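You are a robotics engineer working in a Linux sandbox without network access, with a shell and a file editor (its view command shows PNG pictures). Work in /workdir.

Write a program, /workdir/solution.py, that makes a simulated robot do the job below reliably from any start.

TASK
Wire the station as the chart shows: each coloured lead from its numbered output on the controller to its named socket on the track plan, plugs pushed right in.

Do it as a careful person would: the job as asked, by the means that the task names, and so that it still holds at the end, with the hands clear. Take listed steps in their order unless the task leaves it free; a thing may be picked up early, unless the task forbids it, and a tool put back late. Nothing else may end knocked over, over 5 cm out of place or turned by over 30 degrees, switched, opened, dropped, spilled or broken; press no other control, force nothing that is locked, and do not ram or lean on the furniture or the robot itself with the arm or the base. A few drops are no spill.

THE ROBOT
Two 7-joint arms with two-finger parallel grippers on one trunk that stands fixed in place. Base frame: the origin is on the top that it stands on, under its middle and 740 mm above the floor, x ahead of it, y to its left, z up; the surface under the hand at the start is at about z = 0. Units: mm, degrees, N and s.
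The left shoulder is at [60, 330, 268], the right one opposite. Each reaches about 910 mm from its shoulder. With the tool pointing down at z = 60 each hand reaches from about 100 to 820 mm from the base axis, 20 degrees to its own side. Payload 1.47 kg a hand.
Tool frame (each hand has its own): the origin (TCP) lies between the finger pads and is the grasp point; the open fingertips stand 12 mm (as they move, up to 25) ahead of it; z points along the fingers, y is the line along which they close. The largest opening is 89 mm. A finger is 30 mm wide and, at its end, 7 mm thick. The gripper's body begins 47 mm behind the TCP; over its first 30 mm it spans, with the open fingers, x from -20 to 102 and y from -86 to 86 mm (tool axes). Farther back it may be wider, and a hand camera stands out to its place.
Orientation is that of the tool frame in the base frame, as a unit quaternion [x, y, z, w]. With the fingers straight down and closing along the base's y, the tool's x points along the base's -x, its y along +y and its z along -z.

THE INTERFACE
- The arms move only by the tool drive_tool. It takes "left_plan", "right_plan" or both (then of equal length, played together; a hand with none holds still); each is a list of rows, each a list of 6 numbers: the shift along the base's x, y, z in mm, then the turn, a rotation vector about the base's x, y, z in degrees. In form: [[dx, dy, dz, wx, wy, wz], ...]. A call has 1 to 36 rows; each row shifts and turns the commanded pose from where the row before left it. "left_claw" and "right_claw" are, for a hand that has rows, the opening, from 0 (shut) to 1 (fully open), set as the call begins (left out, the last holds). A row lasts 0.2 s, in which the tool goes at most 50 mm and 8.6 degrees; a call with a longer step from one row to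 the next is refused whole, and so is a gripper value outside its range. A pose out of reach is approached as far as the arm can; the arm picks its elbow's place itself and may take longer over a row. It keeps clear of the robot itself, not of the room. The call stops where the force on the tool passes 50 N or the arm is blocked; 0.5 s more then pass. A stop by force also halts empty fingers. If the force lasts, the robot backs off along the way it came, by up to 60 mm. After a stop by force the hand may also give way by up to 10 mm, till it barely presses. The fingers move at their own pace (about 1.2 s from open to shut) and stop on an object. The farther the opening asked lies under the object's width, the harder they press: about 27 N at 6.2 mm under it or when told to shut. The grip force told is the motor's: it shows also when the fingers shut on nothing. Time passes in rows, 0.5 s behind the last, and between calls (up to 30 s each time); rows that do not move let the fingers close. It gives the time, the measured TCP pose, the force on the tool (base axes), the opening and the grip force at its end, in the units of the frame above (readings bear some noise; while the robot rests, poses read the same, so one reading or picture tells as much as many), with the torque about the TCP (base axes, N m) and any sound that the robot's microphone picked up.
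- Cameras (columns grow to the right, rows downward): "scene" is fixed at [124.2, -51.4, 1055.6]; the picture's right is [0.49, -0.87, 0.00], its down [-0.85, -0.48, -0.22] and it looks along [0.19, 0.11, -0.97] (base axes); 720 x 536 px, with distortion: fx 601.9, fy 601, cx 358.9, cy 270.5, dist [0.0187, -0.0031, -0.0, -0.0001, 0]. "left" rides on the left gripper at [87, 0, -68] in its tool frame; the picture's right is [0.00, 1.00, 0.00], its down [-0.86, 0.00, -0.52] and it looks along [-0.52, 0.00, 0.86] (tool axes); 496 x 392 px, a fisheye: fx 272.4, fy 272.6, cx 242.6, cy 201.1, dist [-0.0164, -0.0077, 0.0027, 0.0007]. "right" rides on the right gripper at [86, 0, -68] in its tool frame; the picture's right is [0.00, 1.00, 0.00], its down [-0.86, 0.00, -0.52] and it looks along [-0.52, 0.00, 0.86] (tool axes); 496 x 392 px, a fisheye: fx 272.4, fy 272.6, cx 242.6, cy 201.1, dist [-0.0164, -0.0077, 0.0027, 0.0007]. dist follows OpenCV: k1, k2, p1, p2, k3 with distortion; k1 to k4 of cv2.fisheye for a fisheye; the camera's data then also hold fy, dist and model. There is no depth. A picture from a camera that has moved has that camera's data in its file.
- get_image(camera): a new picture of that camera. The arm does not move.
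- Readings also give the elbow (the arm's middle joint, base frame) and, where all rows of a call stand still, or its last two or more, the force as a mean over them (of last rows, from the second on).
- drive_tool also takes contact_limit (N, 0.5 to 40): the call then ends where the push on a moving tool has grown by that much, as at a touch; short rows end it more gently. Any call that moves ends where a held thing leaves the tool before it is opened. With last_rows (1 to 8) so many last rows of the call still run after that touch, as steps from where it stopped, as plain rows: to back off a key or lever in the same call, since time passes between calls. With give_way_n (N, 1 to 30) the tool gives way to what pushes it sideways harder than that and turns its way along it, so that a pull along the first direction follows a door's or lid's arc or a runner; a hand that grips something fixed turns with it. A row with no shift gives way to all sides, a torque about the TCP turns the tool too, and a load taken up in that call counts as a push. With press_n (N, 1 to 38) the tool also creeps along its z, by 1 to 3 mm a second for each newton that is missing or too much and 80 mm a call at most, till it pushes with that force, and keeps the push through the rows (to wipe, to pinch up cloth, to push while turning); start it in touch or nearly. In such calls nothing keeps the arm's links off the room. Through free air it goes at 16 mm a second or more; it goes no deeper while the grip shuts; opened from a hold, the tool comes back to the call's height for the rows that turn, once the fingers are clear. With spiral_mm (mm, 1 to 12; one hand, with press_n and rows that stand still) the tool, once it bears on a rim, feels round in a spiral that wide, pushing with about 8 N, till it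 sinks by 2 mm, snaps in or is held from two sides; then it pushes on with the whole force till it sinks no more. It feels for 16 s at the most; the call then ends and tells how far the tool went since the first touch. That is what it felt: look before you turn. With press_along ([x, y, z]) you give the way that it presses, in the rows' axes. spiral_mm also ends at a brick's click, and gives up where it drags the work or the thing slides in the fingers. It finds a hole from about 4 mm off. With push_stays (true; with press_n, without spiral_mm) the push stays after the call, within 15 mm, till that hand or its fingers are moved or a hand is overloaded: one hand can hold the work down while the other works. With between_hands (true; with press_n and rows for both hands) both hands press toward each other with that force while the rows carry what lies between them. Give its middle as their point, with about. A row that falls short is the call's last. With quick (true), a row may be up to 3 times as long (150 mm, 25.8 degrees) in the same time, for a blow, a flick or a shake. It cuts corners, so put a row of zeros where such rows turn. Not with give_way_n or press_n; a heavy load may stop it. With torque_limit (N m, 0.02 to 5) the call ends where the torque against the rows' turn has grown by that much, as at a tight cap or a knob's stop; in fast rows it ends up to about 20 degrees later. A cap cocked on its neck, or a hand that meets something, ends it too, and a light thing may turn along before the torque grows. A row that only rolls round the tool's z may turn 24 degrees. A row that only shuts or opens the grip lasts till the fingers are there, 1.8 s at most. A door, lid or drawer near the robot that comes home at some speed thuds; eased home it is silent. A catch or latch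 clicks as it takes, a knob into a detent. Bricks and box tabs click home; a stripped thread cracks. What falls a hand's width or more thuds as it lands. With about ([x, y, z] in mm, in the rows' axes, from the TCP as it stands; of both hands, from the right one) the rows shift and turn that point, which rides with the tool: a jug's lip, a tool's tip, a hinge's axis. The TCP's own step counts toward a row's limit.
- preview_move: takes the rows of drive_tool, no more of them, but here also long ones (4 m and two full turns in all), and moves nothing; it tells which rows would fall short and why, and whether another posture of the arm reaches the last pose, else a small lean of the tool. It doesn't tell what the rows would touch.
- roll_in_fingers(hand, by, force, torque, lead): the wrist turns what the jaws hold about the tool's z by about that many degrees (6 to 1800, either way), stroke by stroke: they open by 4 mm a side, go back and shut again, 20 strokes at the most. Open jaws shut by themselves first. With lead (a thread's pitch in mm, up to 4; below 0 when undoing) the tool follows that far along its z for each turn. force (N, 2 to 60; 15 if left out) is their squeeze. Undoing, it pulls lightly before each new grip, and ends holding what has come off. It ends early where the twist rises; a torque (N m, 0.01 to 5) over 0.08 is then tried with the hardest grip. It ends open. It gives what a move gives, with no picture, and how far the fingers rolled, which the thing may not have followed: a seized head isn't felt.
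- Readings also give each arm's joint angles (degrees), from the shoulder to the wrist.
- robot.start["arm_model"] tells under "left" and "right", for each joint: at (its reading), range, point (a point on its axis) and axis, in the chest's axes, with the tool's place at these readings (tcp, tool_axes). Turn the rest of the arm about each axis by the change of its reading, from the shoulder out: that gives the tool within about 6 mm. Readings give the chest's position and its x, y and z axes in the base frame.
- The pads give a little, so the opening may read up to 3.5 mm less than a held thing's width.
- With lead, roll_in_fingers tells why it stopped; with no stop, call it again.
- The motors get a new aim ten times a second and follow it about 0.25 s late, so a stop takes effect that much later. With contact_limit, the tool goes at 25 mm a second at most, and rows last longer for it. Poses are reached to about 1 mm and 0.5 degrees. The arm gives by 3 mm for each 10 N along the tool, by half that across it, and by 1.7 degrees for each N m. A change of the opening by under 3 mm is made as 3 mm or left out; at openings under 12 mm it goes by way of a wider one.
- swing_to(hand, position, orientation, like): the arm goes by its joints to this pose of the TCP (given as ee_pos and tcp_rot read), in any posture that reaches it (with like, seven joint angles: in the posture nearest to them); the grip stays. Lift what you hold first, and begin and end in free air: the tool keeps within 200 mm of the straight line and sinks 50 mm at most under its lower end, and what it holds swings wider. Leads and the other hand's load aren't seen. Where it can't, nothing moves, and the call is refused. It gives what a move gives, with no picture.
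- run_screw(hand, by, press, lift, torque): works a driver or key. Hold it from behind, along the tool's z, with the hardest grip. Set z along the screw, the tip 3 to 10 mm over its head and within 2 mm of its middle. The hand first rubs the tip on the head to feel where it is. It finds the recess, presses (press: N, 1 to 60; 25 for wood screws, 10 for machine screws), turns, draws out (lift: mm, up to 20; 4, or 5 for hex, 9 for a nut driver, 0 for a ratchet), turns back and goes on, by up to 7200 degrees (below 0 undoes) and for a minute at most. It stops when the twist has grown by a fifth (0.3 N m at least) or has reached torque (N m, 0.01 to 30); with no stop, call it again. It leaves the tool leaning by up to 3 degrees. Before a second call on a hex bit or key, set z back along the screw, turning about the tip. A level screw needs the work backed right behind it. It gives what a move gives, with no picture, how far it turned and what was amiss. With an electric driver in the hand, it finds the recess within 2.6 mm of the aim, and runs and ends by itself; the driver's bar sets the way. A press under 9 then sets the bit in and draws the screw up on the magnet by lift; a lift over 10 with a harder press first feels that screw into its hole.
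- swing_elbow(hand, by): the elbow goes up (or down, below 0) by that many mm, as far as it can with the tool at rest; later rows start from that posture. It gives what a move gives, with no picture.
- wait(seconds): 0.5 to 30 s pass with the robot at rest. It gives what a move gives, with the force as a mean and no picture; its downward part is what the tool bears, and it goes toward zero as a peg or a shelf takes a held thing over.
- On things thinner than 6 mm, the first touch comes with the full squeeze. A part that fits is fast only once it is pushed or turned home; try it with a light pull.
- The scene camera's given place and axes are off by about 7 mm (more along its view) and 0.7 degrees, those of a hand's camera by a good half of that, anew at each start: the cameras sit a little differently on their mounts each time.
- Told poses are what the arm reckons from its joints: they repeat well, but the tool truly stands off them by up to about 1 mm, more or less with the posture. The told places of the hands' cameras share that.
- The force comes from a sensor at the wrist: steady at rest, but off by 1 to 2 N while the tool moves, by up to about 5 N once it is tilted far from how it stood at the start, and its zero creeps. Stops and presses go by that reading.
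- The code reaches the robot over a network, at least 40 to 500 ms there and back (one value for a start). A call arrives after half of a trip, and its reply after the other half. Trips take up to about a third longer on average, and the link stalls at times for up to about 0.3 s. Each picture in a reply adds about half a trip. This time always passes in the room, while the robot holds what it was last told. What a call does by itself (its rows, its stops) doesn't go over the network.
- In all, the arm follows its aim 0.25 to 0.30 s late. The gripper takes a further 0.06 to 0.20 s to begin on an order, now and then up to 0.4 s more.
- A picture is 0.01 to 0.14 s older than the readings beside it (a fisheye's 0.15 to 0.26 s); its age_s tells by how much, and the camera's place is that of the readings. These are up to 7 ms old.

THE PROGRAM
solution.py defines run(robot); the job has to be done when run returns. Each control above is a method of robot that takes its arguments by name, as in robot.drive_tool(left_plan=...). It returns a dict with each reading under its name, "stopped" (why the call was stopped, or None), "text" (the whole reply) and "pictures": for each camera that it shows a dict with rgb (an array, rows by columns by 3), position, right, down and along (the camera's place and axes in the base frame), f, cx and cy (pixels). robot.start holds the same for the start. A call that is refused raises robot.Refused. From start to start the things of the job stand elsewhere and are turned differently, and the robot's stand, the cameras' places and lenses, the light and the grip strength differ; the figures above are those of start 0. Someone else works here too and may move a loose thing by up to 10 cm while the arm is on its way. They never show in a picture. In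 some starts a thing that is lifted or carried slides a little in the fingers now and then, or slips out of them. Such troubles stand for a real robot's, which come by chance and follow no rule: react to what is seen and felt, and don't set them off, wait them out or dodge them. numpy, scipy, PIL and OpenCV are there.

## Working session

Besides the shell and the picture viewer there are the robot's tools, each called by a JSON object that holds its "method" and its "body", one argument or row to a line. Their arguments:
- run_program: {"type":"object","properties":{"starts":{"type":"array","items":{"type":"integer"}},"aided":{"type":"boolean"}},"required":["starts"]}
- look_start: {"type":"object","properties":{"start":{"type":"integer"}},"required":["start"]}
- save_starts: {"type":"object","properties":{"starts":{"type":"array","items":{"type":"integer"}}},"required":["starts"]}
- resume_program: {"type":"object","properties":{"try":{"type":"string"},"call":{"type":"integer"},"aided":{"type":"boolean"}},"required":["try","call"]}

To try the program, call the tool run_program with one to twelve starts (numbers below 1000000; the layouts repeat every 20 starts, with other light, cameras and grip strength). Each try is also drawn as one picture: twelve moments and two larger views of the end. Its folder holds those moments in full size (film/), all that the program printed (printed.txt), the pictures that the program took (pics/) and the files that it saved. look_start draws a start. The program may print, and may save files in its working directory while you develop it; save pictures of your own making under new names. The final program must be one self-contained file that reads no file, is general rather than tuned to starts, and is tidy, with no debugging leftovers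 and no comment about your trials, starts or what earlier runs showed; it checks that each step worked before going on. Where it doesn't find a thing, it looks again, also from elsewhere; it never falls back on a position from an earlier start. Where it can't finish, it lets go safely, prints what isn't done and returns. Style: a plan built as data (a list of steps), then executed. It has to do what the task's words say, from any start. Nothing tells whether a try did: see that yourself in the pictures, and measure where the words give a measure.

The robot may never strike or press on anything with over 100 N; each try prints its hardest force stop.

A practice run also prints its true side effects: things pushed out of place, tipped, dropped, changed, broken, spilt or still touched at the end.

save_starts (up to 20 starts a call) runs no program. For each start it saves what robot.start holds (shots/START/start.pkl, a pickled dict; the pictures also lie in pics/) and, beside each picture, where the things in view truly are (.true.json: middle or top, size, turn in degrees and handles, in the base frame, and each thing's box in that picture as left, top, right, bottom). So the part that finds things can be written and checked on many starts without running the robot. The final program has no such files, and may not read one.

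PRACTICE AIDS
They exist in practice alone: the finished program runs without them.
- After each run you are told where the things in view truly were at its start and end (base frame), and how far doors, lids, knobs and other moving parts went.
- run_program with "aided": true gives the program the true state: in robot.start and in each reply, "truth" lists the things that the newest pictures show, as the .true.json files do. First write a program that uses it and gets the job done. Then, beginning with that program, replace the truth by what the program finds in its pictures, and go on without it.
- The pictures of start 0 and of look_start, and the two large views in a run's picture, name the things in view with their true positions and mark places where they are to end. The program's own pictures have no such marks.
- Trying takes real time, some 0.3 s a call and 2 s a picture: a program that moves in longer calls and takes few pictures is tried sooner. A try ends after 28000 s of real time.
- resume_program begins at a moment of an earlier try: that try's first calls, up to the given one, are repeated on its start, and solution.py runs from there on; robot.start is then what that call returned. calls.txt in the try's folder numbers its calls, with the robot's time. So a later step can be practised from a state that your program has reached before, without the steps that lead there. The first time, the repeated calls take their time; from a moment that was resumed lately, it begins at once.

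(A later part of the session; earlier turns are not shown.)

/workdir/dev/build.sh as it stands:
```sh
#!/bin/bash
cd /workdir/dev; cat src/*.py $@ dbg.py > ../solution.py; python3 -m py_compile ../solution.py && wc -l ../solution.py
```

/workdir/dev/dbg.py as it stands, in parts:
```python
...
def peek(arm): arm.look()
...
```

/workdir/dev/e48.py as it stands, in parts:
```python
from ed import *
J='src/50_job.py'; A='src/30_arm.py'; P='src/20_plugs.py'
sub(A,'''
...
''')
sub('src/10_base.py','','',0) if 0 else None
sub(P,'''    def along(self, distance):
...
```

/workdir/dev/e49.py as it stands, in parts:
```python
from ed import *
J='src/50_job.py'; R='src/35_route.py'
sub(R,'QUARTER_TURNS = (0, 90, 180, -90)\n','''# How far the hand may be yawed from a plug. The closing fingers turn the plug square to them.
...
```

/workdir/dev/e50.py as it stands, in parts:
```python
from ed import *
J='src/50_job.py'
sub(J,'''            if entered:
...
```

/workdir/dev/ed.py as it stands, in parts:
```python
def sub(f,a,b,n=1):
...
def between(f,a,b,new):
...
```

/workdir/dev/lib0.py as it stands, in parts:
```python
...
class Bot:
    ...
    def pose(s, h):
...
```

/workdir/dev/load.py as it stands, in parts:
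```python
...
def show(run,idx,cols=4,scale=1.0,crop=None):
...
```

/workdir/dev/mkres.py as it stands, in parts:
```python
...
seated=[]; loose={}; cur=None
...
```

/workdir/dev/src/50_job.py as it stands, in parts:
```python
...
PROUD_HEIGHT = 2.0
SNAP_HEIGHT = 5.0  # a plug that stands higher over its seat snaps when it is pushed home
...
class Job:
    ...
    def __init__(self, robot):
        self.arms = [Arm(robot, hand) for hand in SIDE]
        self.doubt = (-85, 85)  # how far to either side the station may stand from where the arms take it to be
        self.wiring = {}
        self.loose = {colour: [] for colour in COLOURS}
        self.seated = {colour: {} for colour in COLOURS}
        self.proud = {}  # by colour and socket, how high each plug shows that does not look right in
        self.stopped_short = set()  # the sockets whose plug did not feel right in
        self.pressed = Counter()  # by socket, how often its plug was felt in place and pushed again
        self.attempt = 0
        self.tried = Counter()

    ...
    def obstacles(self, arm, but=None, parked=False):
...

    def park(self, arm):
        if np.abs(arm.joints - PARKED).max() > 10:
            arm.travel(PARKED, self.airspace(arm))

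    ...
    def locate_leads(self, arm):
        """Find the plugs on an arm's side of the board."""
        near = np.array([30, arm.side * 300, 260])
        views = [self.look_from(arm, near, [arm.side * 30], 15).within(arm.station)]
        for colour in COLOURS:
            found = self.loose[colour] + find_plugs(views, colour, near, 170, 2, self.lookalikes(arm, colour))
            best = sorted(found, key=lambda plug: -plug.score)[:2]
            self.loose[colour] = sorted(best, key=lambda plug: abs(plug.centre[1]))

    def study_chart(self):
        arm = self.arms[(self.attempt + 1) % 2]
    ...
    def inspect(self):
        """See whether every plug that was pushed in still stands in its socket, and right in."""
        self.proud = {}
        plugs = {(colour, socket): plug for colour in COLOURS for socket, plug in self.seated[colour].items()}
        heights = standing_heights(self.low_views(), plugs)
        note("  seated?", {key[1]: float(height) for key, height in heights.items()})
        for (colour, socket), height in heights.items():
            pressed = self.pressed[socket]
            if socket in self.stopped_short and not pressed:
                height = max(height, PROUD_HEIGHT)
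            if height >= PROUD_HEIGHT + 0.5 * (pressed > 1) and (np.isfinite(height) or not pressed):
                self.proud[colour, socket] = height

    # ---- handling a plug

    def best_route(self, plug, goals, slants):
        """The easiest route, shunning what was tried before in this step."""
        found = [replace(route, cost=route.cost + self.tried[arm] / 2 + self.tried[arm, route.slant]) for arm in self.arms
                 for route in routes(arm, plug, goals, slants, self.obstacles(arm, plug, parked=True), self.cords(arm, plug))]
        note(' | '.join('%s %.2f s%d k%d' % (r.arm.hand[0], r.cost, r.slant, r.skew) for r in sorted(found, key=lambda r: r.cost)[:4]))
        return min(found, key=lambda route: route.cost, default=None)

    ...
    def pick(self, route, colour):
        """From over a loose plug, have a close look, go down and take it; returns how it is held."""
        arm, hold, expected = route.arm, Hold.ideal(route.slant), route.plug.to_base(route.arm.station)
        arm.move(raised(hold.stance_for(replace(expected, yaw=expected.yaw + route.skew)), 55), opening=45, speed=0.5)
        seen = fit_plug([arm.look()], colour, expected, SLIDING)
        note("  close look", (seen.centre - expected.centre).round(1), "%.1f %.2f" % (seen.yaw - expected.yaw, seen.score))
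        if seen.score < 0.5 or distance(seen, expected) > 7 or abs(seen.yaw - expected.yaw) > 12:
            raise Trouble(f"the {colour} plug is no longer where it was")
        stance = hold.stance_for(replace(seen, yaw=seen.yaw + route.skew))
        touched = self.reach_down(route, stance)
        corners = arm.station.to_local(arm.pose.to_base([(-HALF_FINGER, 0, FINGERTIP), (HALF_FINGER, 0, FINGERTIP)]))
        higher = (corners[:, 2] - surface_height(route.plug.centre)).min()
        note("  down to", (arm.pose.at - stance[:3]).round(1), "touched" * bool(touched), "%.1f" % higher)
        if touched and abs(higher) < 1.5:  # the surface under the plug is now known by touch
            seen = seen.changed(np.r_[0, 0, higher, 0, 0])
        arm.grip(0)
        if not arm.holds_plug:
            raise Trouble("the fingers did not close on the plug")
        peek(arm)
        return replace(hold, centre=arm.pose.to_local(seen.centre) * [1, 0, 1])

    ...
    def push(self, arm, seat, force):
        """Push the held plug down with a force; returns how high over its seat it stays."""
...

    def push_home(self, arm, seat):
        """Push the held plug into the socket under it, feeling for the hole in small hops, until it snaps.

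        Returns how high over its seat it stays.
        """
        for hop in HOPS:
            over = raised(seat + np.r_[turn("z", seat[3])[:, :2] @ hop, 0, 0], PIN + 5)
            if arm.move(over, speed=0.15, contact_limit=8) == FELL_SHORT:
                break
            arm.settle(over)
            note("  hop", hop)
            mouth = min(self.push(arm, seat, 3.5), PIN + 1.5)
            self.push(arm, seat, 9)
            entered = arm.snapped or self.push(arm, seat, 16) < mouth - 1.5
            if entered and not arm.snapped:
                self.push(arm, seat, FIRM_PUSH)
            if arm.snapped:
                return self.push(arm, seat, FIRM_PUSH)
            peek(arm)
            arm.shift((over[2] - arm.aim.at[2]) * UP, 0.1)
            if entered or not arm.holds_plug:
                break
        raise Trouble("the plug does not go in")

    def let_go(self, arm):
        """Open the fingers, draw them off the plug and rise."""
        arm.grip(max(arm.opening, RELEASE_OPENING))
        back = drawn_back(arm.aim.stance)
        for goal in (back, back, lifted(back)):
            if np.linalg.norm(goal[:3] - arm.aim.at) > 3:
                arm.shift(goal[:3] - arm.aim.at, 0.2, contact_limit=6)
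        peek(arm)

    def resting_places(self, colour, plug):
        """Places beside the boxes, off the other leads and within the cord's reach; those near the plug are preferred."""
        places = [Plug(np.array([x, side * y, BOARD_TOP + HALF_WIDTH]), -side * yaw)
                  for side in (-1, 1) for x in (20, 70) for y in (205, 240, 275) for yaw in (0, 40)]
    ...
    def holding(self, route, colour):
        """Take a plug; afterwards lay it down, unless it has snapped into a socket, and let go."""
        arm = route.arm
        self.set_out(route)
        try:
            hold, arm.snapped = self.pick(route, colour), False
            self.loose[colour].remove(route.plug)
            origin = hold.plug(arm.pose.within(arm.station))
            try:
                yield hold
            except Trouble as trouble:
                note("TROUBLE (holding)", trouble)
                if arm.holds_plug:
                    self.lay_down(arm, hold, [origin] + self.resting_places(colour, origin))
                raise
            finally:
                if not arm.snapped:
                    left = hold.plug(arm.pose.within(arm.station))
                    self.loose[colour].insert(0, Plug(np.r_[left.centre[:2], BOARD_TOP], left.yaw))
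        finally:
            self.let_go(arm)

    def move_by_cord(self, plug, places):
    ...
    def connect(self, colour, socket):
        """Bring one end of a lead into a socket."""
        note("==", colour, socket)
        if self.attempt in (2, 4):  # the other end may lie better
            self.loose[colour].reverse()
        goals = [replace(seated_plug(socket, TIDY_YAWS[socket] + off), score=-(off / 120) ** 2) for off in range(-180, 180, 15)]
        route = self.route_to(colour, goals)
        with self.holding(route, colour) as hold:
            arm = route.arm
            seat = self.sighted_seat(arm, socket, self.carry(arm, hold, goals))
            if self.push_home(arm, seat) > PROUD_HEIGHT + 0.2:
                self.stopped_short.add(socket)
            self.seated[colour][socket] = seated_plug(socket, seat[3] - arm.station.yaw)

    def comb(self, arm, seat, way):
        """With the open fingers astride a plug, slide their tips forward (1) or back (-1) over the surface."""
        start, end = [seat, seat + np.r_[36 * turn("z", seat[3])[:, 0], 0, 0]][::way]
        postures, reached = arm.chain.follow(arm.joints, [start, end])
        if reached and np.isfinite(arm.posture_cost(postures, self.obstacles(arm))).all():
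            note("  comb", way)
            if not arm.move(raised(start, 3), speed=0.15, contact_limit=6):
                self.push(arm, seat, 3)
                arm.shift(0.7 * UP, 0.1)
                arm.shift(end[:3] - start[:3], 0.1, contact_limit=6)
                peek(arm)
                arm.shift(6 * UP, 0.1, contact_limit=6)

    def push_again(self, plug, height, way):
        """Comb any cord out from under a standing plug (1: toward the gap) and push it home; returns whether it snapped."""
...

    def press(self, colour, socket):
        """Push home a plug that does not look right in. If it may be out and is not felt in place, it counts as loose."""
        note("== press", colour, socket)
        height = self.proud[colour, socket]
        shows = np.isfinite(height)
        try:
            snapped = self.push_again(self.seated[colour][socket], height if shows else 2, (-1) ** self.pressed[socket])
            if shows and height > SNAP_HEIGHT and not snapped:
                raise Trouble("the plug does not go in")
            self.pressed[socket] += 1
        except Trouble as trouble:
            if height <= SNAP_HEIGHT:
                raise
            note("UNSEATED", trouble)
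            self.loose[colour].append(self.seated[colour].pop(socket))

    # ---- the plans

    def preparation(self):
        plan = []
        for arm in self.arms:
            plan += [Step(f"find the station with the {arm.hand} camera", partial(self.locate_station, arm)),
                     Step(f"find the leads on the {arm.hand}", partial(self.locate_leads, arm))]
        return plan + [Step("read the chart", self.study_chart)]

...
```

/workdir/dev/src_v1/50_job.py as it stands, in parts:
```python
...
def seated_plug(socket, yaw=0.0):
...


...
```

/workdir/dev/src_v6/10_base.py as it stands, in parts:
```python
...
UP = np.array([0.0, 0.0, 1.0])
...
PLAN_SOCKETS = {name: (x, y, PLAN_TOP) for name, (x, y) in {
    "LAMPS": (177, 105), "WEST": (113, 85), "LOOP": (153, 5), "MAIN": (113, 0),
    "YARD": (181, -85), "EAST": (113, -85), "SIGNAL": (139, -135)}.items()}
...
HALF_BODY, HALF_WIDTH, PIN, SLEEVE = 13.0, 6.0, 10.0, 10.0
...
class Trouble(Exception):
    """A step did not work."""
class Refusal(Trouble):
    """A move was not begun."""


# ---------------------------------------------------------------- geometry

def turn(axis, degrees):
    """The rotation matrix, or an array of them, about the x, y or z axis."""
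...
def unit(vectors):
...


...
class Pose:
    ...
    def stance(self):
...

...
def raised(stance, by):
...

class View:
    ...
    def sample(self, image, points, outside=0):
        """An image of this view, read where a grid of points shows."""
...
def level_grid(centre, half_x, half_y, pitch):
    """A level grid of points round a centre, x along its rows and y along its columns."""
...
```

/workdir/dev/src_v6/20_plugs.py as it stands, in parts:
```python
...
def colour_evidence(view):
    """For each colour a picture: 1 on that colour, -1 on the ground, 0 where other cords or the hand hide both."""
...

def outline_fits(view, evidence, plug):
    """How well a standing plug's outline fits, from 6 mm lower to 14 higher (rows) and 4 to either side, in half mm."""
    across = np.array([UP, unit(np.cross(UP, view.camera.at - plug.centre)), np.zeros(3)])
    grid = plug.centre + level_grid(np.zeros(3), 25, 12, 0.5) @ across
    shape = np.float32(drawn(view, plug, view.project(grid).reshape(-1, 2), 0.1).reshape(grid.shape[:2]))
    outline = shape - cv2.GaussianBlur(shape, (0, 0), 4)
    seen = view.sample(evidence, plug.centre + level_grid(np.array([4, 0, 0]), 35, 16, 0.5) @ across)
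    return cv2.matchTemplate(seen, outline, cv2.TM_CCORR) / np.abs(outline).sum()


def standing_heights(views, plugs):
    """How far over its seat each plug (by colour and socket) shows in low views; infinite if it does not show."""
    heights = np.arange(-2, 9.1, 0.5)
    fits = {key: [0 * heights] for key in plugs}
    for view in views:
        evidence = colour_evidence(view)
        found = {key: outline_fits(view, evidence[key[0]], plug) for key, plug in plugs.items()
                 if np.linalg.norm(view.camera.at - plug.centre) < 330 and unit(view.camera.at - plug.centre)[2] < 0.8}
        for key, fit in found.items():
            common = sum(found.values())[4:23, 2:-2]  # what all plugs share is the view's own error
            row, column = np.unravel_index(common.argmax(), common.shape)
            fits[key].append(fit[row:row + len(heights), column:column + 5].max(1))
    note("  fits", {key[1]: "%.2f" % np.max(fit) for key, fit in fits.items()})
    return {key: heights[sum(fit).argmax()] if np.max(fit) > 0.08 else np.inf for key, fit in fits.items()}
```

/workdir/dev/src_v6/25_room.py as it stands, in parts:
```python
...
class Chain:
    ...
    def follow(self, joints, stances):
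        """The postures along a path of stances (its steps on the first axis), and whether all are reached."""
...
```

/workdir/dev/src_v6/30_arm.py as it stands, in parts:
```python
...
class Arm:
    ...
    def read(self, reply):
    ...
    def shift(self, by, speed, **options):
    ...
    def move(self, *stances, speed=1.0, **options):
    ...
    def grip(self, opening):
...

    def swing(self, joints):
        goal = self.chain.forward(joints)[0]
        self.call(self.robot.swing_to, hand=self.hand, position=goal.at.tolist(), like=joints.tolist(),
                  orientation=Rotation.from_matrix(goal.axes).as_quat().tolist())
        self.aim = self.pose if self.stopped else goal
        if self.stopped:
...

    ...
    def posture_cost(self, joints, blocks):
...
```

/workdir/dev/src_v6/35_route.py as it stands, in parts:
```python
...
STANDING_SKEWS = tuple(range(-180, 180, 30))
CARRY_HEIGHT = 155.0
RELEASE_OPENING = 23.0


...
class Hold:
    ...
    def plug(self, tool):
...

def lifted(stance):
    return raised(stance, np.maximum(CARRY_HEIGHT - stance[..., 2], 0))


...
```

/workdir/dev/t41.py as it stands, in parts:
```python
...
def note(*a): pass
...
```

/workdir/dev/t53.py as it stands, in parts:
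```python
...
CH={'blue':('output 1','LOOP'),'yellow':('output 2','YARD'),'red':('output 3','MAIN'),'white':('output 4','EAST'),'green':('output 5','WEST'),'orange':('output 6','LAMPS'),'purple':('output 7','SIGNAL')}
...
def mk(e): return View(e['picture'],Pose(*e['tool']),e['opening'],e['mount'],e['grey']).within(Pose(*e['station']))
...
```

View /tmp/a.png

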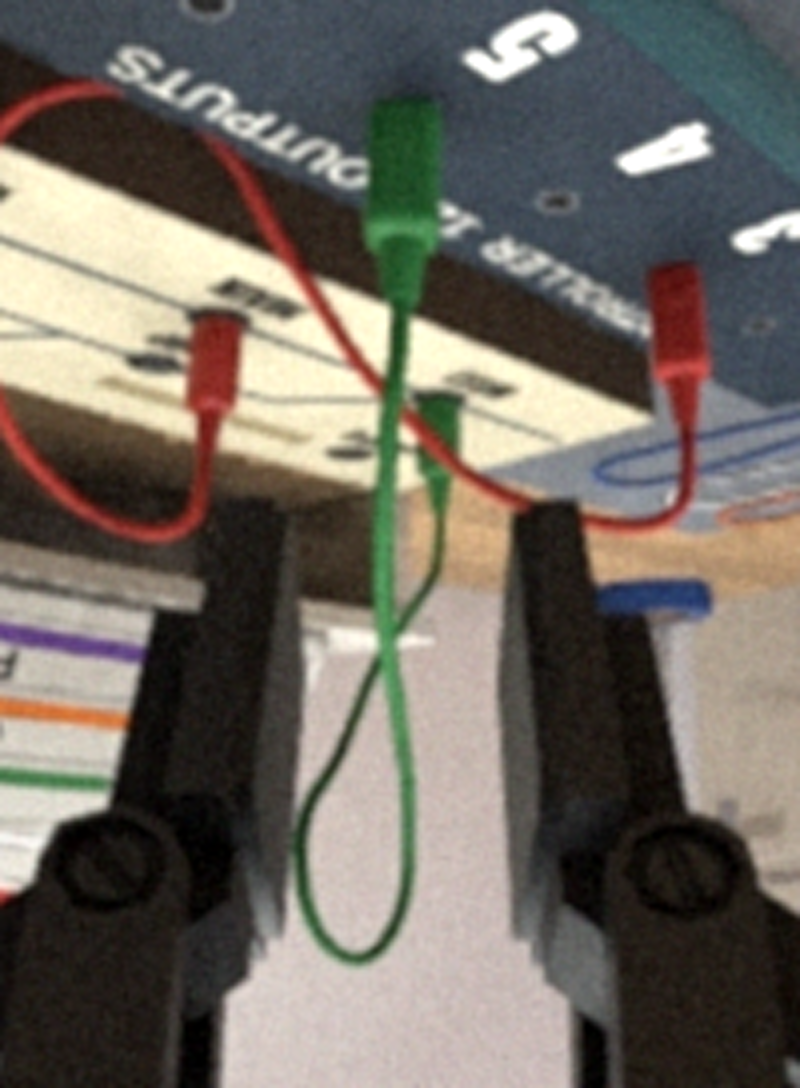

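```bash
cd /workdir/dev; cat ed.py; cat mkres.py; cat > e51.py <<'E'
from ed import *
sub('src/20_plugs.py','''def outline_fits(view, evidence, plug):
    """How well a standing plug's outline fits, from 6 mm lower to 14 higher (rows) and 4 to either side, in half mm."""
    across = np.array([UP, unit(np.cross(UP, view.camera.at - plug.centre)), np.zeros(3)])
    grid = plug.centre + level_grid(np.zeros(3), 25, 12, 0.5) @ across
''','''def upright_grid(view, centre, half_height, half_width):
    """An upright grid of points, half a mm apart, that faces the camera."""
    across = np.array([UP, unit(np.cross(UP, view.camera.at - centre)), np.zeros(3)])
    return centre + level_grid(np.zeros(3), half_height, half_width, 0.5) @ across


def outline_fits(view, evidence, plug):
    """How well a standing plug's outline fits, from 6 mm lower to 14 higher (rows) and 4 to either side, in half mm."""
    grid = upright_grid(view, plug.centre, 25, 12)
''')
sub('src/20_plugs.py','''    seen = view.sample(evidence, plug.centre + level_grid(np.array([4, 0, 0]), 35, 16, 0.5) @ across)
''','''    seen = view.sample(evidence, upright_grid(view, plug.centre + 4 * UP, 35, 16))
''')
s=open('src/20_plugs.py').read()
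s=s[:s.index('def standing_heights')]+'''def standing_heights(views, plugs):
    """How far over its seat each plug (by colour and socket) shows in low views; infinite if it does not show."""
    heights = np.arange(-2, 9.1, 0.5)
    fits, fills = ({key: [] for key in plugs} for _ in range(2))
    for view in views:
        evidence = colour_evidence(view)
        found = {key: outline_fits(view, evidence[key[0]], plug) for key, plug in plugs.items()
                 if np.linalg.norm(view.camera.at - plug.centre) < 330 and unit(view.camera.at - plug.centre)[2] < 0.8}
        for key, fit in found.items():
            common = sum(found.values())[4:23, 2:-2]  # what all plugs share is the view's own error
            row, column = np.unravel_index(common.argmax(), common.shape)
            fits[key].append(fit[row:row + len(heights), column:column + 5].max(1))
            fills[key].append(view.sample(evidence[key[0]], upright_grid(view, plugs[key].centre + 3 * UP, 8, 4)).clip(0).mean())
    note("  fits", {key[1]: "%.2f/%.2f" % (np.max(fit), np.median(fills[key])) for key, fit in fits.items() if fit})

    def shows(key):  # cords hide more of a plug on the track plan
        return fits[key] and np.max(fits[key]) > 0.08 and np.median(fills[key]) > (0.2 if key[1] in PLAN_SOCKETS else 0.6)

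    return {key: heights[sum(fits[key]).argmax()] if shows(key) else np.inf for key in plugs}

'''
open('src/20_plugs.py','w').write(s)

sub('src/10_base.py','''    """A move was not begun."""
''','''    """A move was not begun."""


class Missing(Trouble):
    """The fingers shut where a plug should be, and found none."""
''')
sub('src/35_route.py','''CARRY_HEIGHT = 155.0
''','''CARRY_HEIGHT = 155.0
ARCH_HEIGHT = 250.0  # here the fingers clear a cord that stands upright between two plugs
''')
sub('src/35_route.py','''def lifted(stance):
    return raised(stance, np.maximum(CARRY_HEIGHT - stance[..., 2], 0))''','''def lifted(stance, height=CARRY_HEIGHT):
    return raised(stance, np.maximum(height - stance[..., 2], 0))''')
sub('src/30_arm.py','''    def swing(self, joints):''','''    def take_plug(self):
        self.grip(0)
        if self.opening < HALF_WIDTH:
            raise Missing("there is no plug between the fingers")
        if not self.holds_plug:
            raise Trouble("the fingers did not close squarely on the plug")

    def swing(self, joints):''')
J='src/50_job.py'
sub(J,'''        arm.grip(0)
        if not arm.holds_plug:
            raise Trouble("the fingers did not close on the plug")
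        peek(arm)
''','''        arm.take_plug()
''')
sub(J,'''            arm.grip(0)
            peek(arm)
            if not arm.holds_plug:
                raise Trouble("the fingers did not close on the plug")
''','''            arm.take_plug()
''')
sub(J,'''    def park(self, arm):''','''    def has_room(self, arm, stances):
        """Whether an arm can follow some stances with its links clear of everything."""
        postures, reached = arm.chain.follow(arm.joints, stances)
        return reached and np.isfinite(arm.posture_cost(postures, self.obstacles(arm))).all()

    def park(self, arm):''')
sub(J,'''        postures, reached = arm.chain.follow(arm.joints, [start, end])
        if reached and np.isfinite(arm.posture_cost(postures, self.obstacles(arm))).all():
            note("  comb", way)
            if not arm.move(raised(start, 3), speed=0.15, contact_limit=6):
                self.push(arm, seat, 3)
                arm.shift(0.7 * UP, 0.1)
                arm.shift(end[:3] - start[:3], 0.1, contact_limit=6)
                peek(arm)
                arm.shift(6 * UP, 0.1, contact_limit=6)
''','''        if self.has_room(arm, [start, end]) and not arm.move(raised(start, 3), speed=0.15, contact_limit=6):
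            note("  comb", way)
            self.push(arm, seat, 3)
            arm.shift(0.7 * UP, 0.1)
            arm.shift(end[:3] - start[:3], 0.1, contact_limit=6)
            arm.shift(6 * UP, 0.1, contact_limit=6)
''')
sub(J,'''        """Open the fingers, draw them off the plug and rise."""''','''        """Open the fingers, draw them off the plug, rise over the cords and shut them, so that they hook none."""''')
sub(J,'''                arm.shift(goal[:3] - arm.aim.at, 0.2, contact_limit=6)
        peek(arm)
''','''                arm.shift(goal[:3] - arm.aim.at, 0.2, contact_limit=6)
        rise = np.linspace(arm.aim.stance, lifted(arm.aim.stance, ARCH_HEIGHT), 5)
        if self.has_room(arm, rise) and not arm.move(rise[-1], speed=0.2, contact_limit=6):
            arm.grip(0)
        note("  let go at %.0f opening %.0f" % (arm.pose.at[2], arm.opening), "NOT SHUT" * (arm.opening > 3))
''')
sub(J,'''            peek(arm)
            arm.shift((over''','''            arm.shift((over''')
sub(J,'''            arm.grip(0)
            peek(arm)
''','''            arm.grip(0)
''')
sub(J,'''            self.loose[colour] = sorted(best, key=lambda plug: abs(plug.centre[1]))
''','''            self.loose[colour] = sorted(best, key=lambda plug: abs(plug.centre[1]))
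        arm.grip(0)
''')
sub(J,'''        self.pressed = Counter()  # by socket, how often its plug was felt in place and pushed again
''','''        self.hidden = set()  # the sockets whose plug does not show but was felt in place
        self.pressed = Counter()  # by socket, how often its plug was felt in place and pushed again
''')
sub(J,'''(np.isfinite(height) or not pressed):''','''(np.isfinite(height) or socket not in self.hidden):''')
sub(J,'''            self.pressed[socket] += 1
        except Trouble as trouble:
            if height <= SNAP_HEIGHT:
                raise
            note("UNSEATED", trouble)
            self.loose[colour].append(self.seated[colour].pop(socket))
''','''        except Trouble as trouble:
            if height <= SNAP_HEIGHT and not isinstance(trouble, Missing):
                raise
            note("UNSEATED", trouble)
            self.loose[colour].append(self.seated[colour].pop(socket))
            self.hidden.discard(socket)
            del self.pressed[socket]
        else:
            self.pressed[socket] += 1
            if not shows:
                self.hidden.add(socket)
''')
E
python3 e51.py; grep -n "peek" src/*.py; ./build.sh
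```

```text
def sub(f,a,b,n=1):
    f='/workdir/dev/'+f; s=open(f).read(); assert a in s,(f,a); assert n!=1 or s.count(a)==1,('many',f,a); open(f,'w').write(s.replace(a,b))
def between(f,a,b,new):
    f='/workdir/dev/'+f; s=open(f).read(); i=s.index(a); j=s.index(b,i) if b else len(s); open(f,'w').write(s[:i]+new+s[j:])
# python3 mkres.py RUN n_connected -> h_res.py
from load import *
run,n=sys.argv[1],int(sys.argv[2])
E=entries(run); cal={}
for e in E: cal[e['hand']]=(e['mount'].round(4).tolist(),e['grey'].round(2).tolist(),e['station'][0].round(3).tolist(),float(Pose(*e['station']).yaw))
seated=[]; loose={}; cur=None
for l in open(f'/workdir/runs/{run}/trace.txt'):
    if l.startswith('== ') and len(seated)<n: cur=tuple(l[3:].strip().split(' ',1))
    if l.startswith('  carry yaw') and len(seated)<n: seated.append((*cur,float(l.split()[2])-cal['left'][3]))
    m=re.match(r'  plug\? (\w+) 1 \[(.*)\] yaw .* (\S+) (\S+)$',l)
    if m and cur is None and float(m[3])>0.9: loose.setdefault(m[1],[]).append([float(x) for x in m[2].split()])
for c,s,y in seated: loose.pop(c,None)
open('h_res.py','w').write(f'''
def _prep(self):
    for arm in self.arms:
        m, g, at, yaw = {cal}[arm.hand]
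        arm.mount, arm.grey, arm.station = np.array(m), np.array(g), Pose(np.array(at), turn("z", yaw))
    self.doubt = (0,)
    for c, s, y in {seated}: self.seated[c][s] = seated_plug(s, y)
    for c, ps in {loose}.items(): self.loose[c] = sorted([Plug(np.array(p), 0.0, 0.0, 0.9) for p in ps], key=lambda p: abs(p.centre[1]))
    self.wiring = {{"blue": ("output 1", "LOOP"), "yellow": ("output 2", "YARD"), "red": ("output 3", "MAIN"),"white": ("output 4", "EAST"), "green": ("output 5", "WEST"), "orange": ("output 6", "LAMPS"),"purple": ("output 7", "SIGNAL")}}
    return []
Job.preparation = _prep
''')
1548 ../solution.py
```

```bash
cd /workdir/dev; cat > e52.py <<'E'
from ed import *
J='src/50_job.py'
sub(J,'''        self.stopped_short = set()  # the sockets whose plug did not feel right in
''','''        self.doubtful = set()  # the sockets whose plug is to be pushed again however it looks
''')
between(J,'''            pressed = self.pressed[socket]
''','''    # ---- handling a plug''','''            excused = socket in self.hidden and np.isinf(height)
            if socket in self.doubtful or (height >= PROUD_HEIGHT + 0.5 * (self.pressed[socket] > 1) and not excused):
                self.proud[colour, socket] = max(height, PROUD_HEIGHT)

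''')
sub(J,'self.stopped_short.add(socket)','self.doubtful.add(socket)')
between(J,'''    def press(self, colour, socket):''','''    # ---- the plans''','''    def press(self, colour, socket):
        """Push home a plug that does not look right in. If it may be out and is not felt in place, it counts as loose."""
        note("== press", colour, socket)
        height = self.proud[colour, socket]
        shows = np.isfinite(height)
        try:
            snapped = self.push_again(self.seated[colour][socket], height if shows else 2, (-1) ** self.pressed[socket])
            if shows and height > SNAP_HEIGHT and not snapped:
                raise Trouble("the plug does not go in")
        except Trouble as trouble:
            if height <= SNAP_HEIGHT and not isinstance(trouble, Missing):
                raise
            note("UNSEATED", trouble)
            self.loose[colour].append(self.seated[colour].pop(socket))
            self.doubtful.update(self.seated[colour])  # what pulled one end out may have pulled at the other
            self.hidden.discard(socket)
            del self.pressed[socket]
        else:
            self.pressed[socket] += 1
            if not shows:
                self.hidden.add(socket)
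        self.doubtful.discard(socket)

''')
E
python3 e52.py; cat > t59.py <<'E'
exec(open('t53.py').read().split('out=[]')[0])
def note(*a): pass
for run,h,es in sets:
    V=[mk(e) for e in es]
    plugs={(c,s):seated_plug(s) for c,ss in CH.items() for s in ss if s in h}
    r=standing_heights(V,plugs)
    print(run,{k[1]:(float(v),h[k[1]]) for k,v in r.items() if v>=2 or h[k[1]]>=2})
E
python3 t59.py; grep -n "seated?" ../runs/032_start123/trace.txt | head -1; grep -B45 -m1 "seated?" ../runs/032_start123/trace.txt | cut -c1-120 | head -30; grep -n "" ../runs/032_start123/calls.txt | awk '$2>905 && $2<960'
```

```text
  fits {'output 1': '0.66/1.00', 'LOOP': '0.34/0.71', 'output 2': '0.51/1.00', 'YARD': '0.65/0.99', 'output 3': '0.56/1.00', 'MAIN': '0.49/0.44', 'output 4': '0.71/1.00', 'EAST': '0.13/1.00', 'output 5': '0.64/1.00', 'WEST': '0.37/0.99', 'output 6': '0.46/1.00', 'LAMPS': '0.62/1.00', 'output 7': '0.65/1.00', 'SIGNAL': '0.45/0.98'}
027_start80 {}
  fits {'output 1': '0.70/1.00', 'LOOP': '0.32/0.74', 'output 2': '0.61/1.00', 'YARD': '0.64/1.00', 'output 3': '0.57/1.00', 'MAIN': '0.43/0.55', 'output 4': '0.72/1.00', 'EAST': '0.11/1.00', 'output 5': '0.60/1.00', 'WEST': '0.42/0.68', 'output 6': '0.44/1.00', 'LAMPS': '0.64/0.99', 'output 7': '0.66/1.00', 'SIGNAL': '0.44/0.99'}
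027_start82 {}
  fits {'output 1': '0.68/1.00', 'LOOP': '0.36/0.55', 'output 2': '0.55/1.00', 'YARD': '0.65/0.94', 'output 3': '0.56/1.00', 'MAIN': '0.33/0.46', 'output 4': '0.69/1.00', 'EAST': '0.12/1.00', 'output 5': '0.58/1.00', 'WEST': '0.41/0.77', 'output 6': '0.45/1.00', 'LAMPS': '0.63/1.00', 'output 7': '0.67/1.00', 'SIGNAL': '0.43/1.00'}
027_start83 {}
  fits {'output 1': '0.56/1.00', 'LOOP': '0.24/0.63', 'output 2': '0.53/1.00', 'YARD': '0.65/1.00', 'output 3': '0.58/1.00', 'MAIN': '0.33/0.50', 'output 4': '0.70/1.00', 'EAST': '0.11/1.00', 'output 5': '0.67/1.00', 'WEST': '0.37/0.48', 'output 6': '0.48/0.98', 'LAMPS': '0.60/1.00', 'output 7': '0.66/1.00', 'SIGNAL': '0.41/0.99'}
027_start86 {}
  fits {'output 1': '0.58/1.00', 'LOOP': '0.33/0.78', 'output 2': '0.63/1.00', 'YARD': '0.49/0.78', 'output 3': '0.66/1.00', 'MAIN': '0.45/0.84', 'output 4': '0.54/1.00', 'output 5': '0.57/0.99', 'WEST': '0.23/0.51', 'output 6': '0.47/0.98', 'LAMPS': '0.49/1.00', 'output 7': '0.73/1.00', 'SIGNAL': '0.35/0.94'}
027_start87 {'output 4': (2.0, 2.0)}
  fits {'output 1': '0.58/1.00', 'LOOP': '0.37/0.83', 'output 2': '0.62/1.00', 'YARD': '0.48/0.81', 'output 3': '0.66/0.99', 'MAIN': '0.55/0.97', 'output 4': '0.40/1.00', 'output 5': '0.51/0.90', 'WEST': '0.35/0.98', 'output 6': '0.46/0.95', 'LAMPS': '0.52/0.99', 'output 7': '0.74/1.00', 'SIGNAL': '0.34/0.92'}
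027_start87 {}
  fits {'output 1': '0.61/1.00', 'LOOP': '0.35/0.89', 'output 2': '0.62/1.00', 'YARD': '0.49/0.80', 'output 3': '0.67/1.00', 'MAIN': '0.55/0.98', 'output 4': '0.39/1.00', 'output 5': '0.52/0.90', 'WEST': '0.32/0.95', 'output 6': '0.46/0.96', 'LAMPS': '0.48/1.00', 'output 7': '0.74/1.00', 'SIGNAL': '0.37/0.92'}
027_start87 {}
  fits {'output 1': '0.57/1.00', 'LOOP': '0.36/0.83', 'output 2': '0.61/1.00', 'YARD': '0.49/0.82', 'output 3': '0.64/0.99', 'MAIN': '0.55/0.99', 'output 4': '0.40/1.00', 'output 5': '0.52/0.87', 'WEST': '0.34/0.94', 'output 6': '0.47/0.94', 'LAMPS': '0.49/1.00', 'output 7': '0.75/1.00', 'SIGNAL': '0.36/0.92'}
027_start87 {}
  fits {'output 1': '0.58/1.00', 'LOOP': '0.37/0.85', 'output 2': '0.62/1.00', 'YARD': '0.50/0.81', 'output 3': '0.66/1.00', 'MAIN': '0.53/0.98', 'output 4': '0.39/1.00', 'output 5': '0.50/0.90', 'WEST': '0.35/0.96', 'output 6': '0.45/0.95', 'LAMPS': '0.54/1.00', 'output 7': '0.74/1.00', 'SIGNAL': '0.36/0.94'}
027_start87 {}
  fits {'output 1': '0.75/1.00', 'LOOP': '0.32/0.57', 'output 2': '0.54/1.00', 'YARD': '0.65/0.94', 'output 3': '0.61/1.00', 'MAIN': '0.34/0.42', 'output 4': '0.69/1.00', 'EAST': '0.14/1.00', 'output 5': '0.68/1.00', 'WEST': '0.30/0.74', 'output 6': '0.46/1.00', 'LAMPS': '0.60/1.00', 'output 7': '0.69/1.00', 'SIGNAL': '0.41/0.94'}
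027_start90 {}
  fits {'output 1': '0.67/1.00', 'LOOP': '0.28/0.58', 'output 2': '0.57/1.00', 'YARD': '0.67/0.96', 'output 3': '0.59/1.00', 'MAIN': '0.41/0.38', 'output 4': '0.71/1.00', 'EAST': '0.13/1.00', 'output 5': '0.69/1.00', 'WEST': '0.31/0.53', 'output 6': '0.45/1.00', 'LAMPS': '0.65/1.00', 'output 7': '0.68/1.00', 'SIGNAL': '0.43/0.96'}
027_start91 {}
  fits {'output 1': '0.73/1.00', 'LOOP': '0.37/0.55', 'output 2': '0.61/1.00', 'YARD': '0.64/0.77', 'output 3': '0.57/1.00', 'MAIN': '0.37/0.61', 'output 4': '0.64/1.00', 'EAST': '0.10/1.00', 'output 5': '0.68/1.00', 'WEST': '0.34/0.65', 'output 6': '0.49/1.00', 'LAMPS': '0.65/1.00', 'output 7': '0.73/1.00', 'SIGNAL': '0.37/0.86'}
027_start93 {}
  fits {'output 1': '0.73/1.00', 'LOOP': '0.27/0.68', 'output 2': '0.59/1.00', 'YARD': '0.66/0.98', 'output 3': '0.58/1.00', 'MAIN': '0.39/0.39', 'output 4': '0.57/1.00', 'EAST': '0.14/1.00', 'output 5': '0.57/1.00', 'WEST': '0.33/0.30', 'output 6': '0.53/0.99', 'LAMPS': '0.54/1.00', 'output 7': '0.58/1.00', 'SIGNAL': '0.46/0.99'}
027_start94 {}
  fits {'output 1': '0.68/1.00', 'LOOP': '0.30/0.34', 'output 2': '0.57/1.00', 'YARD': '0.69/0.94', 'output 3': '0.54/1.00', 'MAIN': '0.40/0.45', 'output 4': '0.71/1.00', 'EAST': '0.11/0.96', 'output 5': '0.61/1.00', 'WEST': '0.37/0.51', 'output 6': '0.47/0.99', 'LAMPS': '0.54/0.99', 'output 7': '0.71/1.00', 'SIGNAL': '0.43/0.93'}
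027_start97 {}
  fits {'output 1': '0.71/1.00', 'LOOP': '0.33/0.66', 'output 2': '0.61/1.00', 'YARD': '0.65/1.00', 'output 3': '0.57/1.00', 'MAIN': '0.43/0.56', 'output 4': '0.72/1.00', 'EAST': '0.10/1.00', 'output 5': '0.62/1.00', 'WEST': '0.38/0.98', 'output 6': '0.49/1.00', 'LAMPS': '0.64/1.00', 'output 7': '0.72/1.00', 'SIGNAL': '0.44/0.98'}
027_start98 {}
  fits {'output 1': '0.67/1.00', 'LOOP': '0.34/0.52', 'output 2': '0.55/1.00', 'YARD': '0.65/0.83', 'output 3': '0.61/1.00', 'MAIN': '0.36/0.46', 'output 4': '0.57/1.00', 'EAST': '0.12/1.00', 'output 5': '0.63/1.00', 'WEST': '0.32/0.58', 'output 6': '0.51/0.99', 'LAMPS': '0.65/0.99', 'output 7': '0.69/1.00', 'SIGNAL': '0.43/0.93'}
027_start99 {}
  fits {'output 1': '0.68/1.00', 'LOOP': '0.38/0.74', 'output 2': '0.62/1.00', 'YARD': '0.63/0.94', 'output 3': '0.59/1.00', 'MAIN': '0.53/0.43', 'output 4': '0.61/1.00', 'EAST': '0.11/1.00', 'output 5': '0.58/1.00', 'WEST': '0.35/0.70', 'output 6': '0.48/1.00', 'LAMPS': '0.68/1.00', 'output 7': '0.72/1.00', 'SIGNAL': '0.38/0.93'}
032_start101 {}
  fits {'output 1': '0.72/1.00', 'LOOP': '0.35/0.63', 'output 2': '0.60/1.00', 'YARD': '0.69/0.98', 'output 3': '0.63/1.00', 'MAIN': '0.40/0.48', 'output 4': '0.67/1.00', 'EAST': '0.13/1.00', 'output 5': '0.66/1.00', 'WEST': '0.30/0.94', 'output 6': '0.48/0.99', 'LAMPS': '0.55/0.99', 'output 7': '0.67/1.00', 'SIGNAL': '0.42/1.00'}
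032_start104 {}
  fits {'output 1': '0.70/1.00', 'LOOP': '0.36/0.50', 'output 2': '0.62/1.00', 'YARD': '0.64/0.95', 'output 3': '0.51/1.00', 'MAIN': '0.41/0.51', 'output 4': '0.68/1.00', 'EAST': '0.10/1.00', 'output 5': '0.63/1.00', 'WEST': '0.32/0.58', 'output 6': '0.50/1.00', 'LAMPS': '0.64/1.00', 'output 7': '0.71/1.00', 'SIGNAL': '0.40/0.86'}
032_start105 {}
  fits {'output 1': '0.62/1.00', 'LOOP': '0.35/0.43', 'output 2': '0.57/1.00', 'YARD': '0.66/1.00', 'output 3': '0.60/1.00', 'MAIN': '0.36/0.54', 'output 4': '0.57/1.00', 'EAST': '0.11/1.00', 'output 5': '0.60/1.00', 'WEST': '0.25/0.46', 'output 6': '0.51/0.99', 'LAMPS': '0.58/1.00', 'output 7': '0.70/1.00', 'SIGNAL': '0.42/1.00'}
032_start107 {}
  fits {'output 1': '0.70/1.00', 'LOOP': '0.37/0.61', 'output 2': '0.59/1.00', 'YARD': '0.67/0.92', 'output 3': '0.60/1.00', 'MAIN': '0.35/0.39', 'output 4': '0.67/1.00', 'EAST': '0.11/1.00', 'output 5': '0.55/1.00', 'WEST': '0.38/0.71', 'output 6': '0.46/1.00', 'LAMPS': '0.67/0.99', 'output 7': '0.73/1.00', 'SIGNAL': '0.41/0.98'}
032_start108 {}
  fits {'output 1': '0.74/1.00', 'LOOP': '0.35/0.64', 'output 2': '0.57/1.00', 'YARD': '0.70/1.00', 'output 3': '0.60/1.00', 'MAIN': '0.40/0.42', 'output 4': '0.64/1.00', 'EAST': '0.15/1.00', 'output 5': '0.59/1.00', 'WEST': '0.32/0.94', 'output 6': '0.50/1.00', 'LAMPS': '0.63/0.97', 'output 7': '0.69/1.00', 'SIGNAL': '0.40/0.96'}
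032_start109 {}
  fits {'output 1': '0.69/1.00', 'LOOP': '0.31/0.60', 'output 2': '0.63/1.00', 'YARD': '0.68/0.87', 'output 3': '0.58/1.00', 'MAIN': '0.37/0.54', 'output 4': '0.61/1.00', 'EAST': '0.12/1.00', 'output 5': '0.62/1.00', 'WEST': '0.35/0.94', 'output 6': '0.52/0.99', 'LAMPS': '0.64/0.98', 'output 7': '0.73/1.00', 'SIGNAL': '0.42/0.98'}
032_start112 {}
  fits {'output 1': '0.73/1.00', 'LOOP': '0.30/0.61', 'output 2': '0.58/1.00', 'YARD': '0.65/0.77', 'output 3': '0.50/1.00', 'MAIN': '0.48/0.55', 'output 4': '0.59/1.00', 'EAST': '0.11/1.00', 'output 5': '0.64/1.00', 'WEST': '0.38/0.64', 'output 6': '0.49/0.99', 'LAMPS': '0.58/1.00', 'output 7': '0.61/1.00', 'SIGNAL': '0.46/0.94'}
032_start114 {}
  fits {'output 1': '0.74/1.00', 'LOOP': '0.33/0.62', 'output 2': '0.60/1.00', 'YARD': '0.66/0.82', 'output 3': '0.51/1.00', 'MAIN': '0.48/0.54', 'output 4': '0.55/1.00', 'EAST': '0.11/1.00', 'output 5': '0.64/1.00', 'WEST': '0.38/0.62', 'output 6': '0.51/0.99', 'LAMPS': '0.58/1.00', 'output 7': '0.61/1.00', 'SIGNAL': '0.45/0.95'}
032_start114 {}
  fits {'output 1': '0.67/1.00', 'LOOP': '0.31/0.58', 'output 2': '0.56/1.00', 'YARD': '0.68/0.81', 'output 3': '0.58/1.00', 'MAIN': '0.48/0.48', 'output 4': '0.67/1.00', 'EAST': '0.15/1.00', 'output 5': '0.69/1.00', 'WEST': '0.35/0.58', 'output 6': '0.45/0.99', 'LAMPS': '0.64/1.00', 'output 7': '0.67/1.00', 'SIGNAL': '0.44/0.85'}
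032_start115 {}
  fits {'output 1': '0.70/1.00', 'LOOP': '0.27/0.51', 'output 2': '0.57/1.00', 'YARD': '0.63/0.97', 'output 3': '0.59/1.00', 'MAIN': '0.46/0.46', 'output 4': '0.69/1.00', 'EAST': '0.10/1.00', 'output 5': '0.62/1.00', 'WEST': '0.38/0.73', 'output 6': '0.42/1.00', 'LAMPS': '0.58/0.98', 'output 7': '0.62/1.00', 'SIGNAL': '0.42/0.90'}
032_start116 {}
  fits {'output 1': '0.64/1.00', 'LOOP': '0.38/0.65', 'output 2': '0.56/1.00', 'YARD': '0.69/0.72', 'output 3': '0.55/1.00', 'MAIN': '0.51/0.87', 'output 4': '0.72/1.00', 'EAST': '0.14/1.00', 'output 5': '0.12/0.00', 'WEST': '0.05/0.00', 'output 6': '0.46/0.99', 'LAMPS': '0.63/0.92', 'output 7': '0.71/1.00', 'SIGNAL': '0.44/0.99'}
032_start123 {'output 5': (inf, 3.5), 'WEST': (inf, 1000000000.0)}
  fits {'output 1': '0.61/1.00', 'LOOP': '0.41/0.48', 'output 2': '0.57/1.00', 'YARD': '0.69/0.70', 'output 3': '0.57/1.00', 'MAIN': '0.53/0.76', 'output 4': '0.72/1.00', 'EAST': '0.13/1.00', 'output 5': '0.12/0.00', 'WEST': '0.39/0.77', 'output 6': '0.48/1.00', 'LAMPS': '0.61/0.91', 'output 7': '0.71/1.00', 'SIGNAL': '0.45/0.99'}
032_start123 {'output 5': (inf, -1.0)}
  fits {'output 1': '0.68/1.00', 'LOOP': '0.34/0.38', 'output 2': '0.59/1.00', 'YARD': '0.63/0.98', 'output 3': '0.54/1.00', 'MAIN': '0.38/0.30', 'output 4': '0.67/1.00', 'EAST': '0.10/1.00', 'output 5': '0.61/1.00', 'WEST': '0.45/0.99', 'output 6': '0.47/1.00', 'LAMPS': '0.56/1.00', 'output 7': '0.70/1.00', 'SIGNAL': '0.40/0.95'}
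032_start137 {}
681:  seated? {'MAIN': -0.5, 'output 3': 0.0, 'LAMPS': 0.5, 'output 6': 0.5, 'YARD': -1.0, 'output 2': 0.0, 'WEST': inf, 'output 5': 3.5, 'output 1': -0.5, 'LOOP': 0.5, 'output 7': -1.0, 'SIGNAL': 0.0, 'output 4': 0.0, 'EAST': -0.5}
   .541 l look #105
  socket [-0.2  0.1  0. ]
   .542 t996 l n=9 {'contact_limit': 8} at 192.5 -26.0 94.7 err -0.4 -0.2 -1.2/0.3 F 0.3 -0.5 0.0 op 12.1 J [-26, -7, 10
   .543 t997 l n=2  at 192.0 -26.6 96.7 err -1.2 -1.0 -0.3/0.3 F -0.1 -0.9 -0.1 op 12.1 J [-26, -7, 106, 140, -23, 49, -
  hop (0, 0)
   .544 t999 l n=28 {'contact_limit': 3.5} at 192.0 -26.3 90.3 err -1.2 -0.7 31.4/0.3 F 0.4 -0.3 1.0 op 12.1 J [-27, -9,
    push 3.5 short 9.4 [-1.  0.] 
   .545 t1001 l n=23 {'contact_limit': 9} at 192.3 -26.5 86.9 err 0.3 -0.2 28.0/0.0 F 0.2 0.1 0.5 op 12.1 J [-28, -10, 1
    push 9 short 6.0 [-0.8 -0.3] 
   .546 t1003 l n=21 {'contact_limit': 16} at 192.2 -26.6 81.9 err -0.1 -0.1 23.0/0.6 F 0.3 -0.4 0.4 op 12.1 J [-29, -12
    push 16 short 1.0 [-1.  -0.4] SNAP
   .547 t1005 l n=17 {'contact_limit': 25} at 192.5 -26.6 82.0 err 0.3 0.0 23.1/0.4 F 0.5 0.3 2.0 op 12.1 J [-29, -12, 1
    push 25 short 1.1 [-0.7 -0.5] SNAP
   .548 t1006 l n=1  at 191.7 -26.2 82.0 err -0.8 0.4 0.0/0.0 F 0.2 -0.9 0.0 op 22.9 J [-29, -12, 110, 140, -18, 46, -57
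   .549 t1008 l n=5 {'contact_limit': 6} at 177.7 -33.9 117.6 err 0.1 0.9 -0.6/0.3 F 0.2 -1.0 -0.3 op 22.9 J [-21, -2, 1
   .550 t1011 l n=5 {'contact_limit': 6} at 177.2 -34.1 155.2 err -0.4 0.7 0.2/0.2 F 0.0 -0.8 -0.1 op 22.9 J [-22, 11, 1
   .552 l look #106
   .553 t1014 l swing at 449.3 98.8 269.1 J [-26, -33, 72, 137, -39, 47, -10] off 1.2 
   .554 t1015 l swing at 394.6 242.3 190.5 J [-25, -31, 48, 145, 3, 56, 26] off 1.5 
   .555 t1017 l swing at 361.6 223.6 174.9 J [-26, -29, 26, 154, 47, 66, 60] off 1.5 
   .557 l look #107
   .558 t1020 l swing at 458.8 395.3 209.4 J [-23, -28, 18, 155, -14, 27, 4] off 0.4 
   .559 t1022 l swing at 496.7 286.2 252.4 J [-18, -26, 10, 156, -75, -10, -54] off 1.3 
   .560 t1024 l swing at 277.5 215.5 175.0 J [-15, -24, 3, 158, -137, -49, -109] off 1.2 
   .562 l look #108
   .563 t1028 l swing at 209.6 133.2 174.8 J [-1, -56, 32, 164, -133, -45, -39] off 1.0 
   .565 l look #109
   .566 t1030 l swing at 208.9 105.7 174.7 J [-20, -75, 58, 150, -127, -62, 4] off 2.5 
   .568 l look #110
   .569 t1034 l swing at 360.3 95.6 402.6 J [-4, -65, 24, 156, -100, -16, -23] off 0.4 
513:513 915.9 s drive_tool
514:514 917.0 s wait
515:515 917.0 s get_image
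516:516 920.5 s drive_tool
517:517 921.5 s drive_tool
518:518 923.5 s drive_tool
519:519 925.5 s drive_tool
520:520 927.4 s drive_tool
521:521 930.5 s drive_tool
522:522 931.7 s drive_tool
523:523 933.9 s drive_tool
524:524 936.4 s drive_tool
525:525 937.5 s wait
526:526 937.5 s get_image
527:527 939.3 s swing_to
528:528 940.4 s wait
529:529 940.5 s get_image
530:530 942.5 s swing_to
531:531 943.6 s wait
532:532 943.6 s get_image
533:533 945.2 s swing_to
534:534 946.3 s wait
535:535 946.4 s get_image
536:536 948.5 s swing_to
537:537 949.6 s wait
538:538 949.6 s get_image
539:539 954.1 s swing_to
540:540 955.8 s swing_to
541:541 957.4 s swing_to
542:542 959.1 s swing_to
```

```bash
cd /workdir/dev; grep -n "" ../runs/032_start123/calls.txt | awk '$2>1004 && $2<1018'; python3 mkres.py 032_start123 14; cat h_res.py | cut -c1-400; ./build.sh h_res.py
```

```text
561:561 1005.0 s drive_tool
562:562 1006.3 s drive_tool
563:563 1008.5 s drive_tool
564:564 1010.6 s drive_tool
565:565 1011.6 s wait
566:566 1011.7 s get_image
567:567 1013.6 s swing_to
568:568 1015.4 s swing_to
569:569 1017.1 s swing_to

def _prep(self):
    for arm in self.arms:
        m, g, at, yaw = {'left': ([1.096, -4.2988, 2.029, 0.0046, -0.0632, -0.2101], [104.73, 105.21, 109.24], [208.435, 65.767, 0.357], -1.123667296068082), 'right': ([3.4056, -2.9062, 1.7534, -0.0346, 0.3817, -0.2948], [90.46, 89.0, 88.63], [208.662, 65.31, 0.047], -1.0467106302281357)}[arm.hand]
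        arm.mount, arm.grey, arm.station = np.array(m), np.array(g), Pose(np.array(at), turn("z", yaw))
    self.doubt = (0,)
    for c, s, y in [('red', 'MAIN', 5.123667296068082), ('red', 'output 3', 60.123667296068085), ('green', 'WEST', -14.876332703931919), ('green', 'output 5', 45.123667296068085), ('blue', 'output 1', 60.123667296068085), ('blue', 'LOOP', -59.876332703931915), ('purple', 'output 7', 15.123667296068081), ('purple', 'SIGNAL', 45.123667296068085), ('white', 'output 4', 0.12366729606808202), ('white',
    for c, ps in {}.items(): self.loose[c] = sorted([Plug(np.array(p), 0.0, 0.0, 0.9) for p in ps], key=lambda p: abs(p.centre[1]))
    self.wiring = {"blue": ("output 1", "LOOP"), "yellow": ("output 2", "YARD"), "red": ("output 3", "MAIN"),"white": ("output 4", "EAST"), "green": ("output 5", "WEST"), "orange": ("output 6", "LAMPS"),"purple": ("output 7", "SIGNAL")}
    return []
Job.preparation = _prep
1559 ../solution.py
```

{"method": "resume_program", "body": {
  "try": "032_start123",
  "call": 566
}}

```text
start 123: the program ran to its end; ended at 2302 s after 751 calls; force stops 0; side effects: wi orange lead a is still touched; picture: runs/033_start123/film.png
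truly, at the start (base frame, mm): red lead middle [309.0, -141.0, 14.0]; red plug middle [199.0, -122.0, 18.0], turned 89.0 degrees; red plug middle [198.0, -155.0, 18.0], turned 89.0 degrees; blue lead middle [317.0, 336.0, 14.0]; blue plug middle [207.0, 355.0, 18.0], turned 89.0 degrees; blue plug middle [207.0, 322.0, 18.0], turned 89.0 degrees; yellow lead middle [307.0, -281.0, 14.0]; yellow plug middle [197.0, -262.0, 18.0], turned 89.0 degrees; yellow plug middle [196.0, -295.0, 18.0], turned 89.0 degrees; green lead middle [316.0, 269.0, 14.0]; green plug middle [206.0, 288.0, 18.0], turned 89.0 degrees; green plug middle [206.0, 255.0, 18.0], turned 89.0 degrees; white lead middle [318.0, 403.0, 14.0]; white plug middle [209.0, 422.0, 18.0], turned 89.0 degrees; white plug middle [208.0, 389.0, 18.0], turned 89.0 degrees; purple lead middle [308.0, -211.0, 14.0]
truly, at the end (base frame, mm): red lead middle [269.0, 37.0, 61.0]; red plug middle [321.0, 64.0, 52.0], turned 93.0 degrees; red plug middle [209.0, 108.0, 61.0], turned 147.0 degrees; blue lead middle [308.0, 127.0, 72.0]; blue plug middle [361.0, 68.0, 51.0], turned 28.0 degrees; blue plug middle [210.0, 192.0, 61.0], turned 149.0 degrees; yellow lead middle [260.0, 25.0, 72.0]; yellow plug middle [387.0, -22.0, 52.0], turned 12.0 degrees; yellow plug middle [209.0, 149.0, 62.0], turned 99.0 degrees; green lead middle [241.0, 36.0, 76.0]; green plug middle [208.0, 24.0, 62.0], turned 44.0 degrees; green plug middle [322.0, 148.0, 54.0], turned 76.0 degrees; white lead middle [289.0, 63.0, 80.0]; white plug middle [320.0, -21.0, 51.0], turned 29.0 degrees; white plug middle [208.0, 66.0, 62.0], turned 89.0 degrees; purple lead middle [279.0, -25.0, 71.0]
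Could not plug the blue lead into LOOP: the fingers met something over the plug
Could not plug the orange lead into output 6: the plug does not go in
Could not plug the orange lead into output 6: the fingers did not close squarely on the plug
Could not plug the orange lead into output 6: the fingers did not close squarely on the plug
Could not plug the orange lead into output 6: the fingers did not close squarely on the plug
Could not plug the orange lead into output 6: the plug does not go in
Could not plug the orange lead into output 6: the fingers did not close squarely on the plug
Could not push the white plug right into output 4: the fingers met something over the plug
Could not push the white plug right into output 4: the fingers met something over the plug
EXC RuntimeError('practice time limit')
cpu 53 t 2302 calls 741
```

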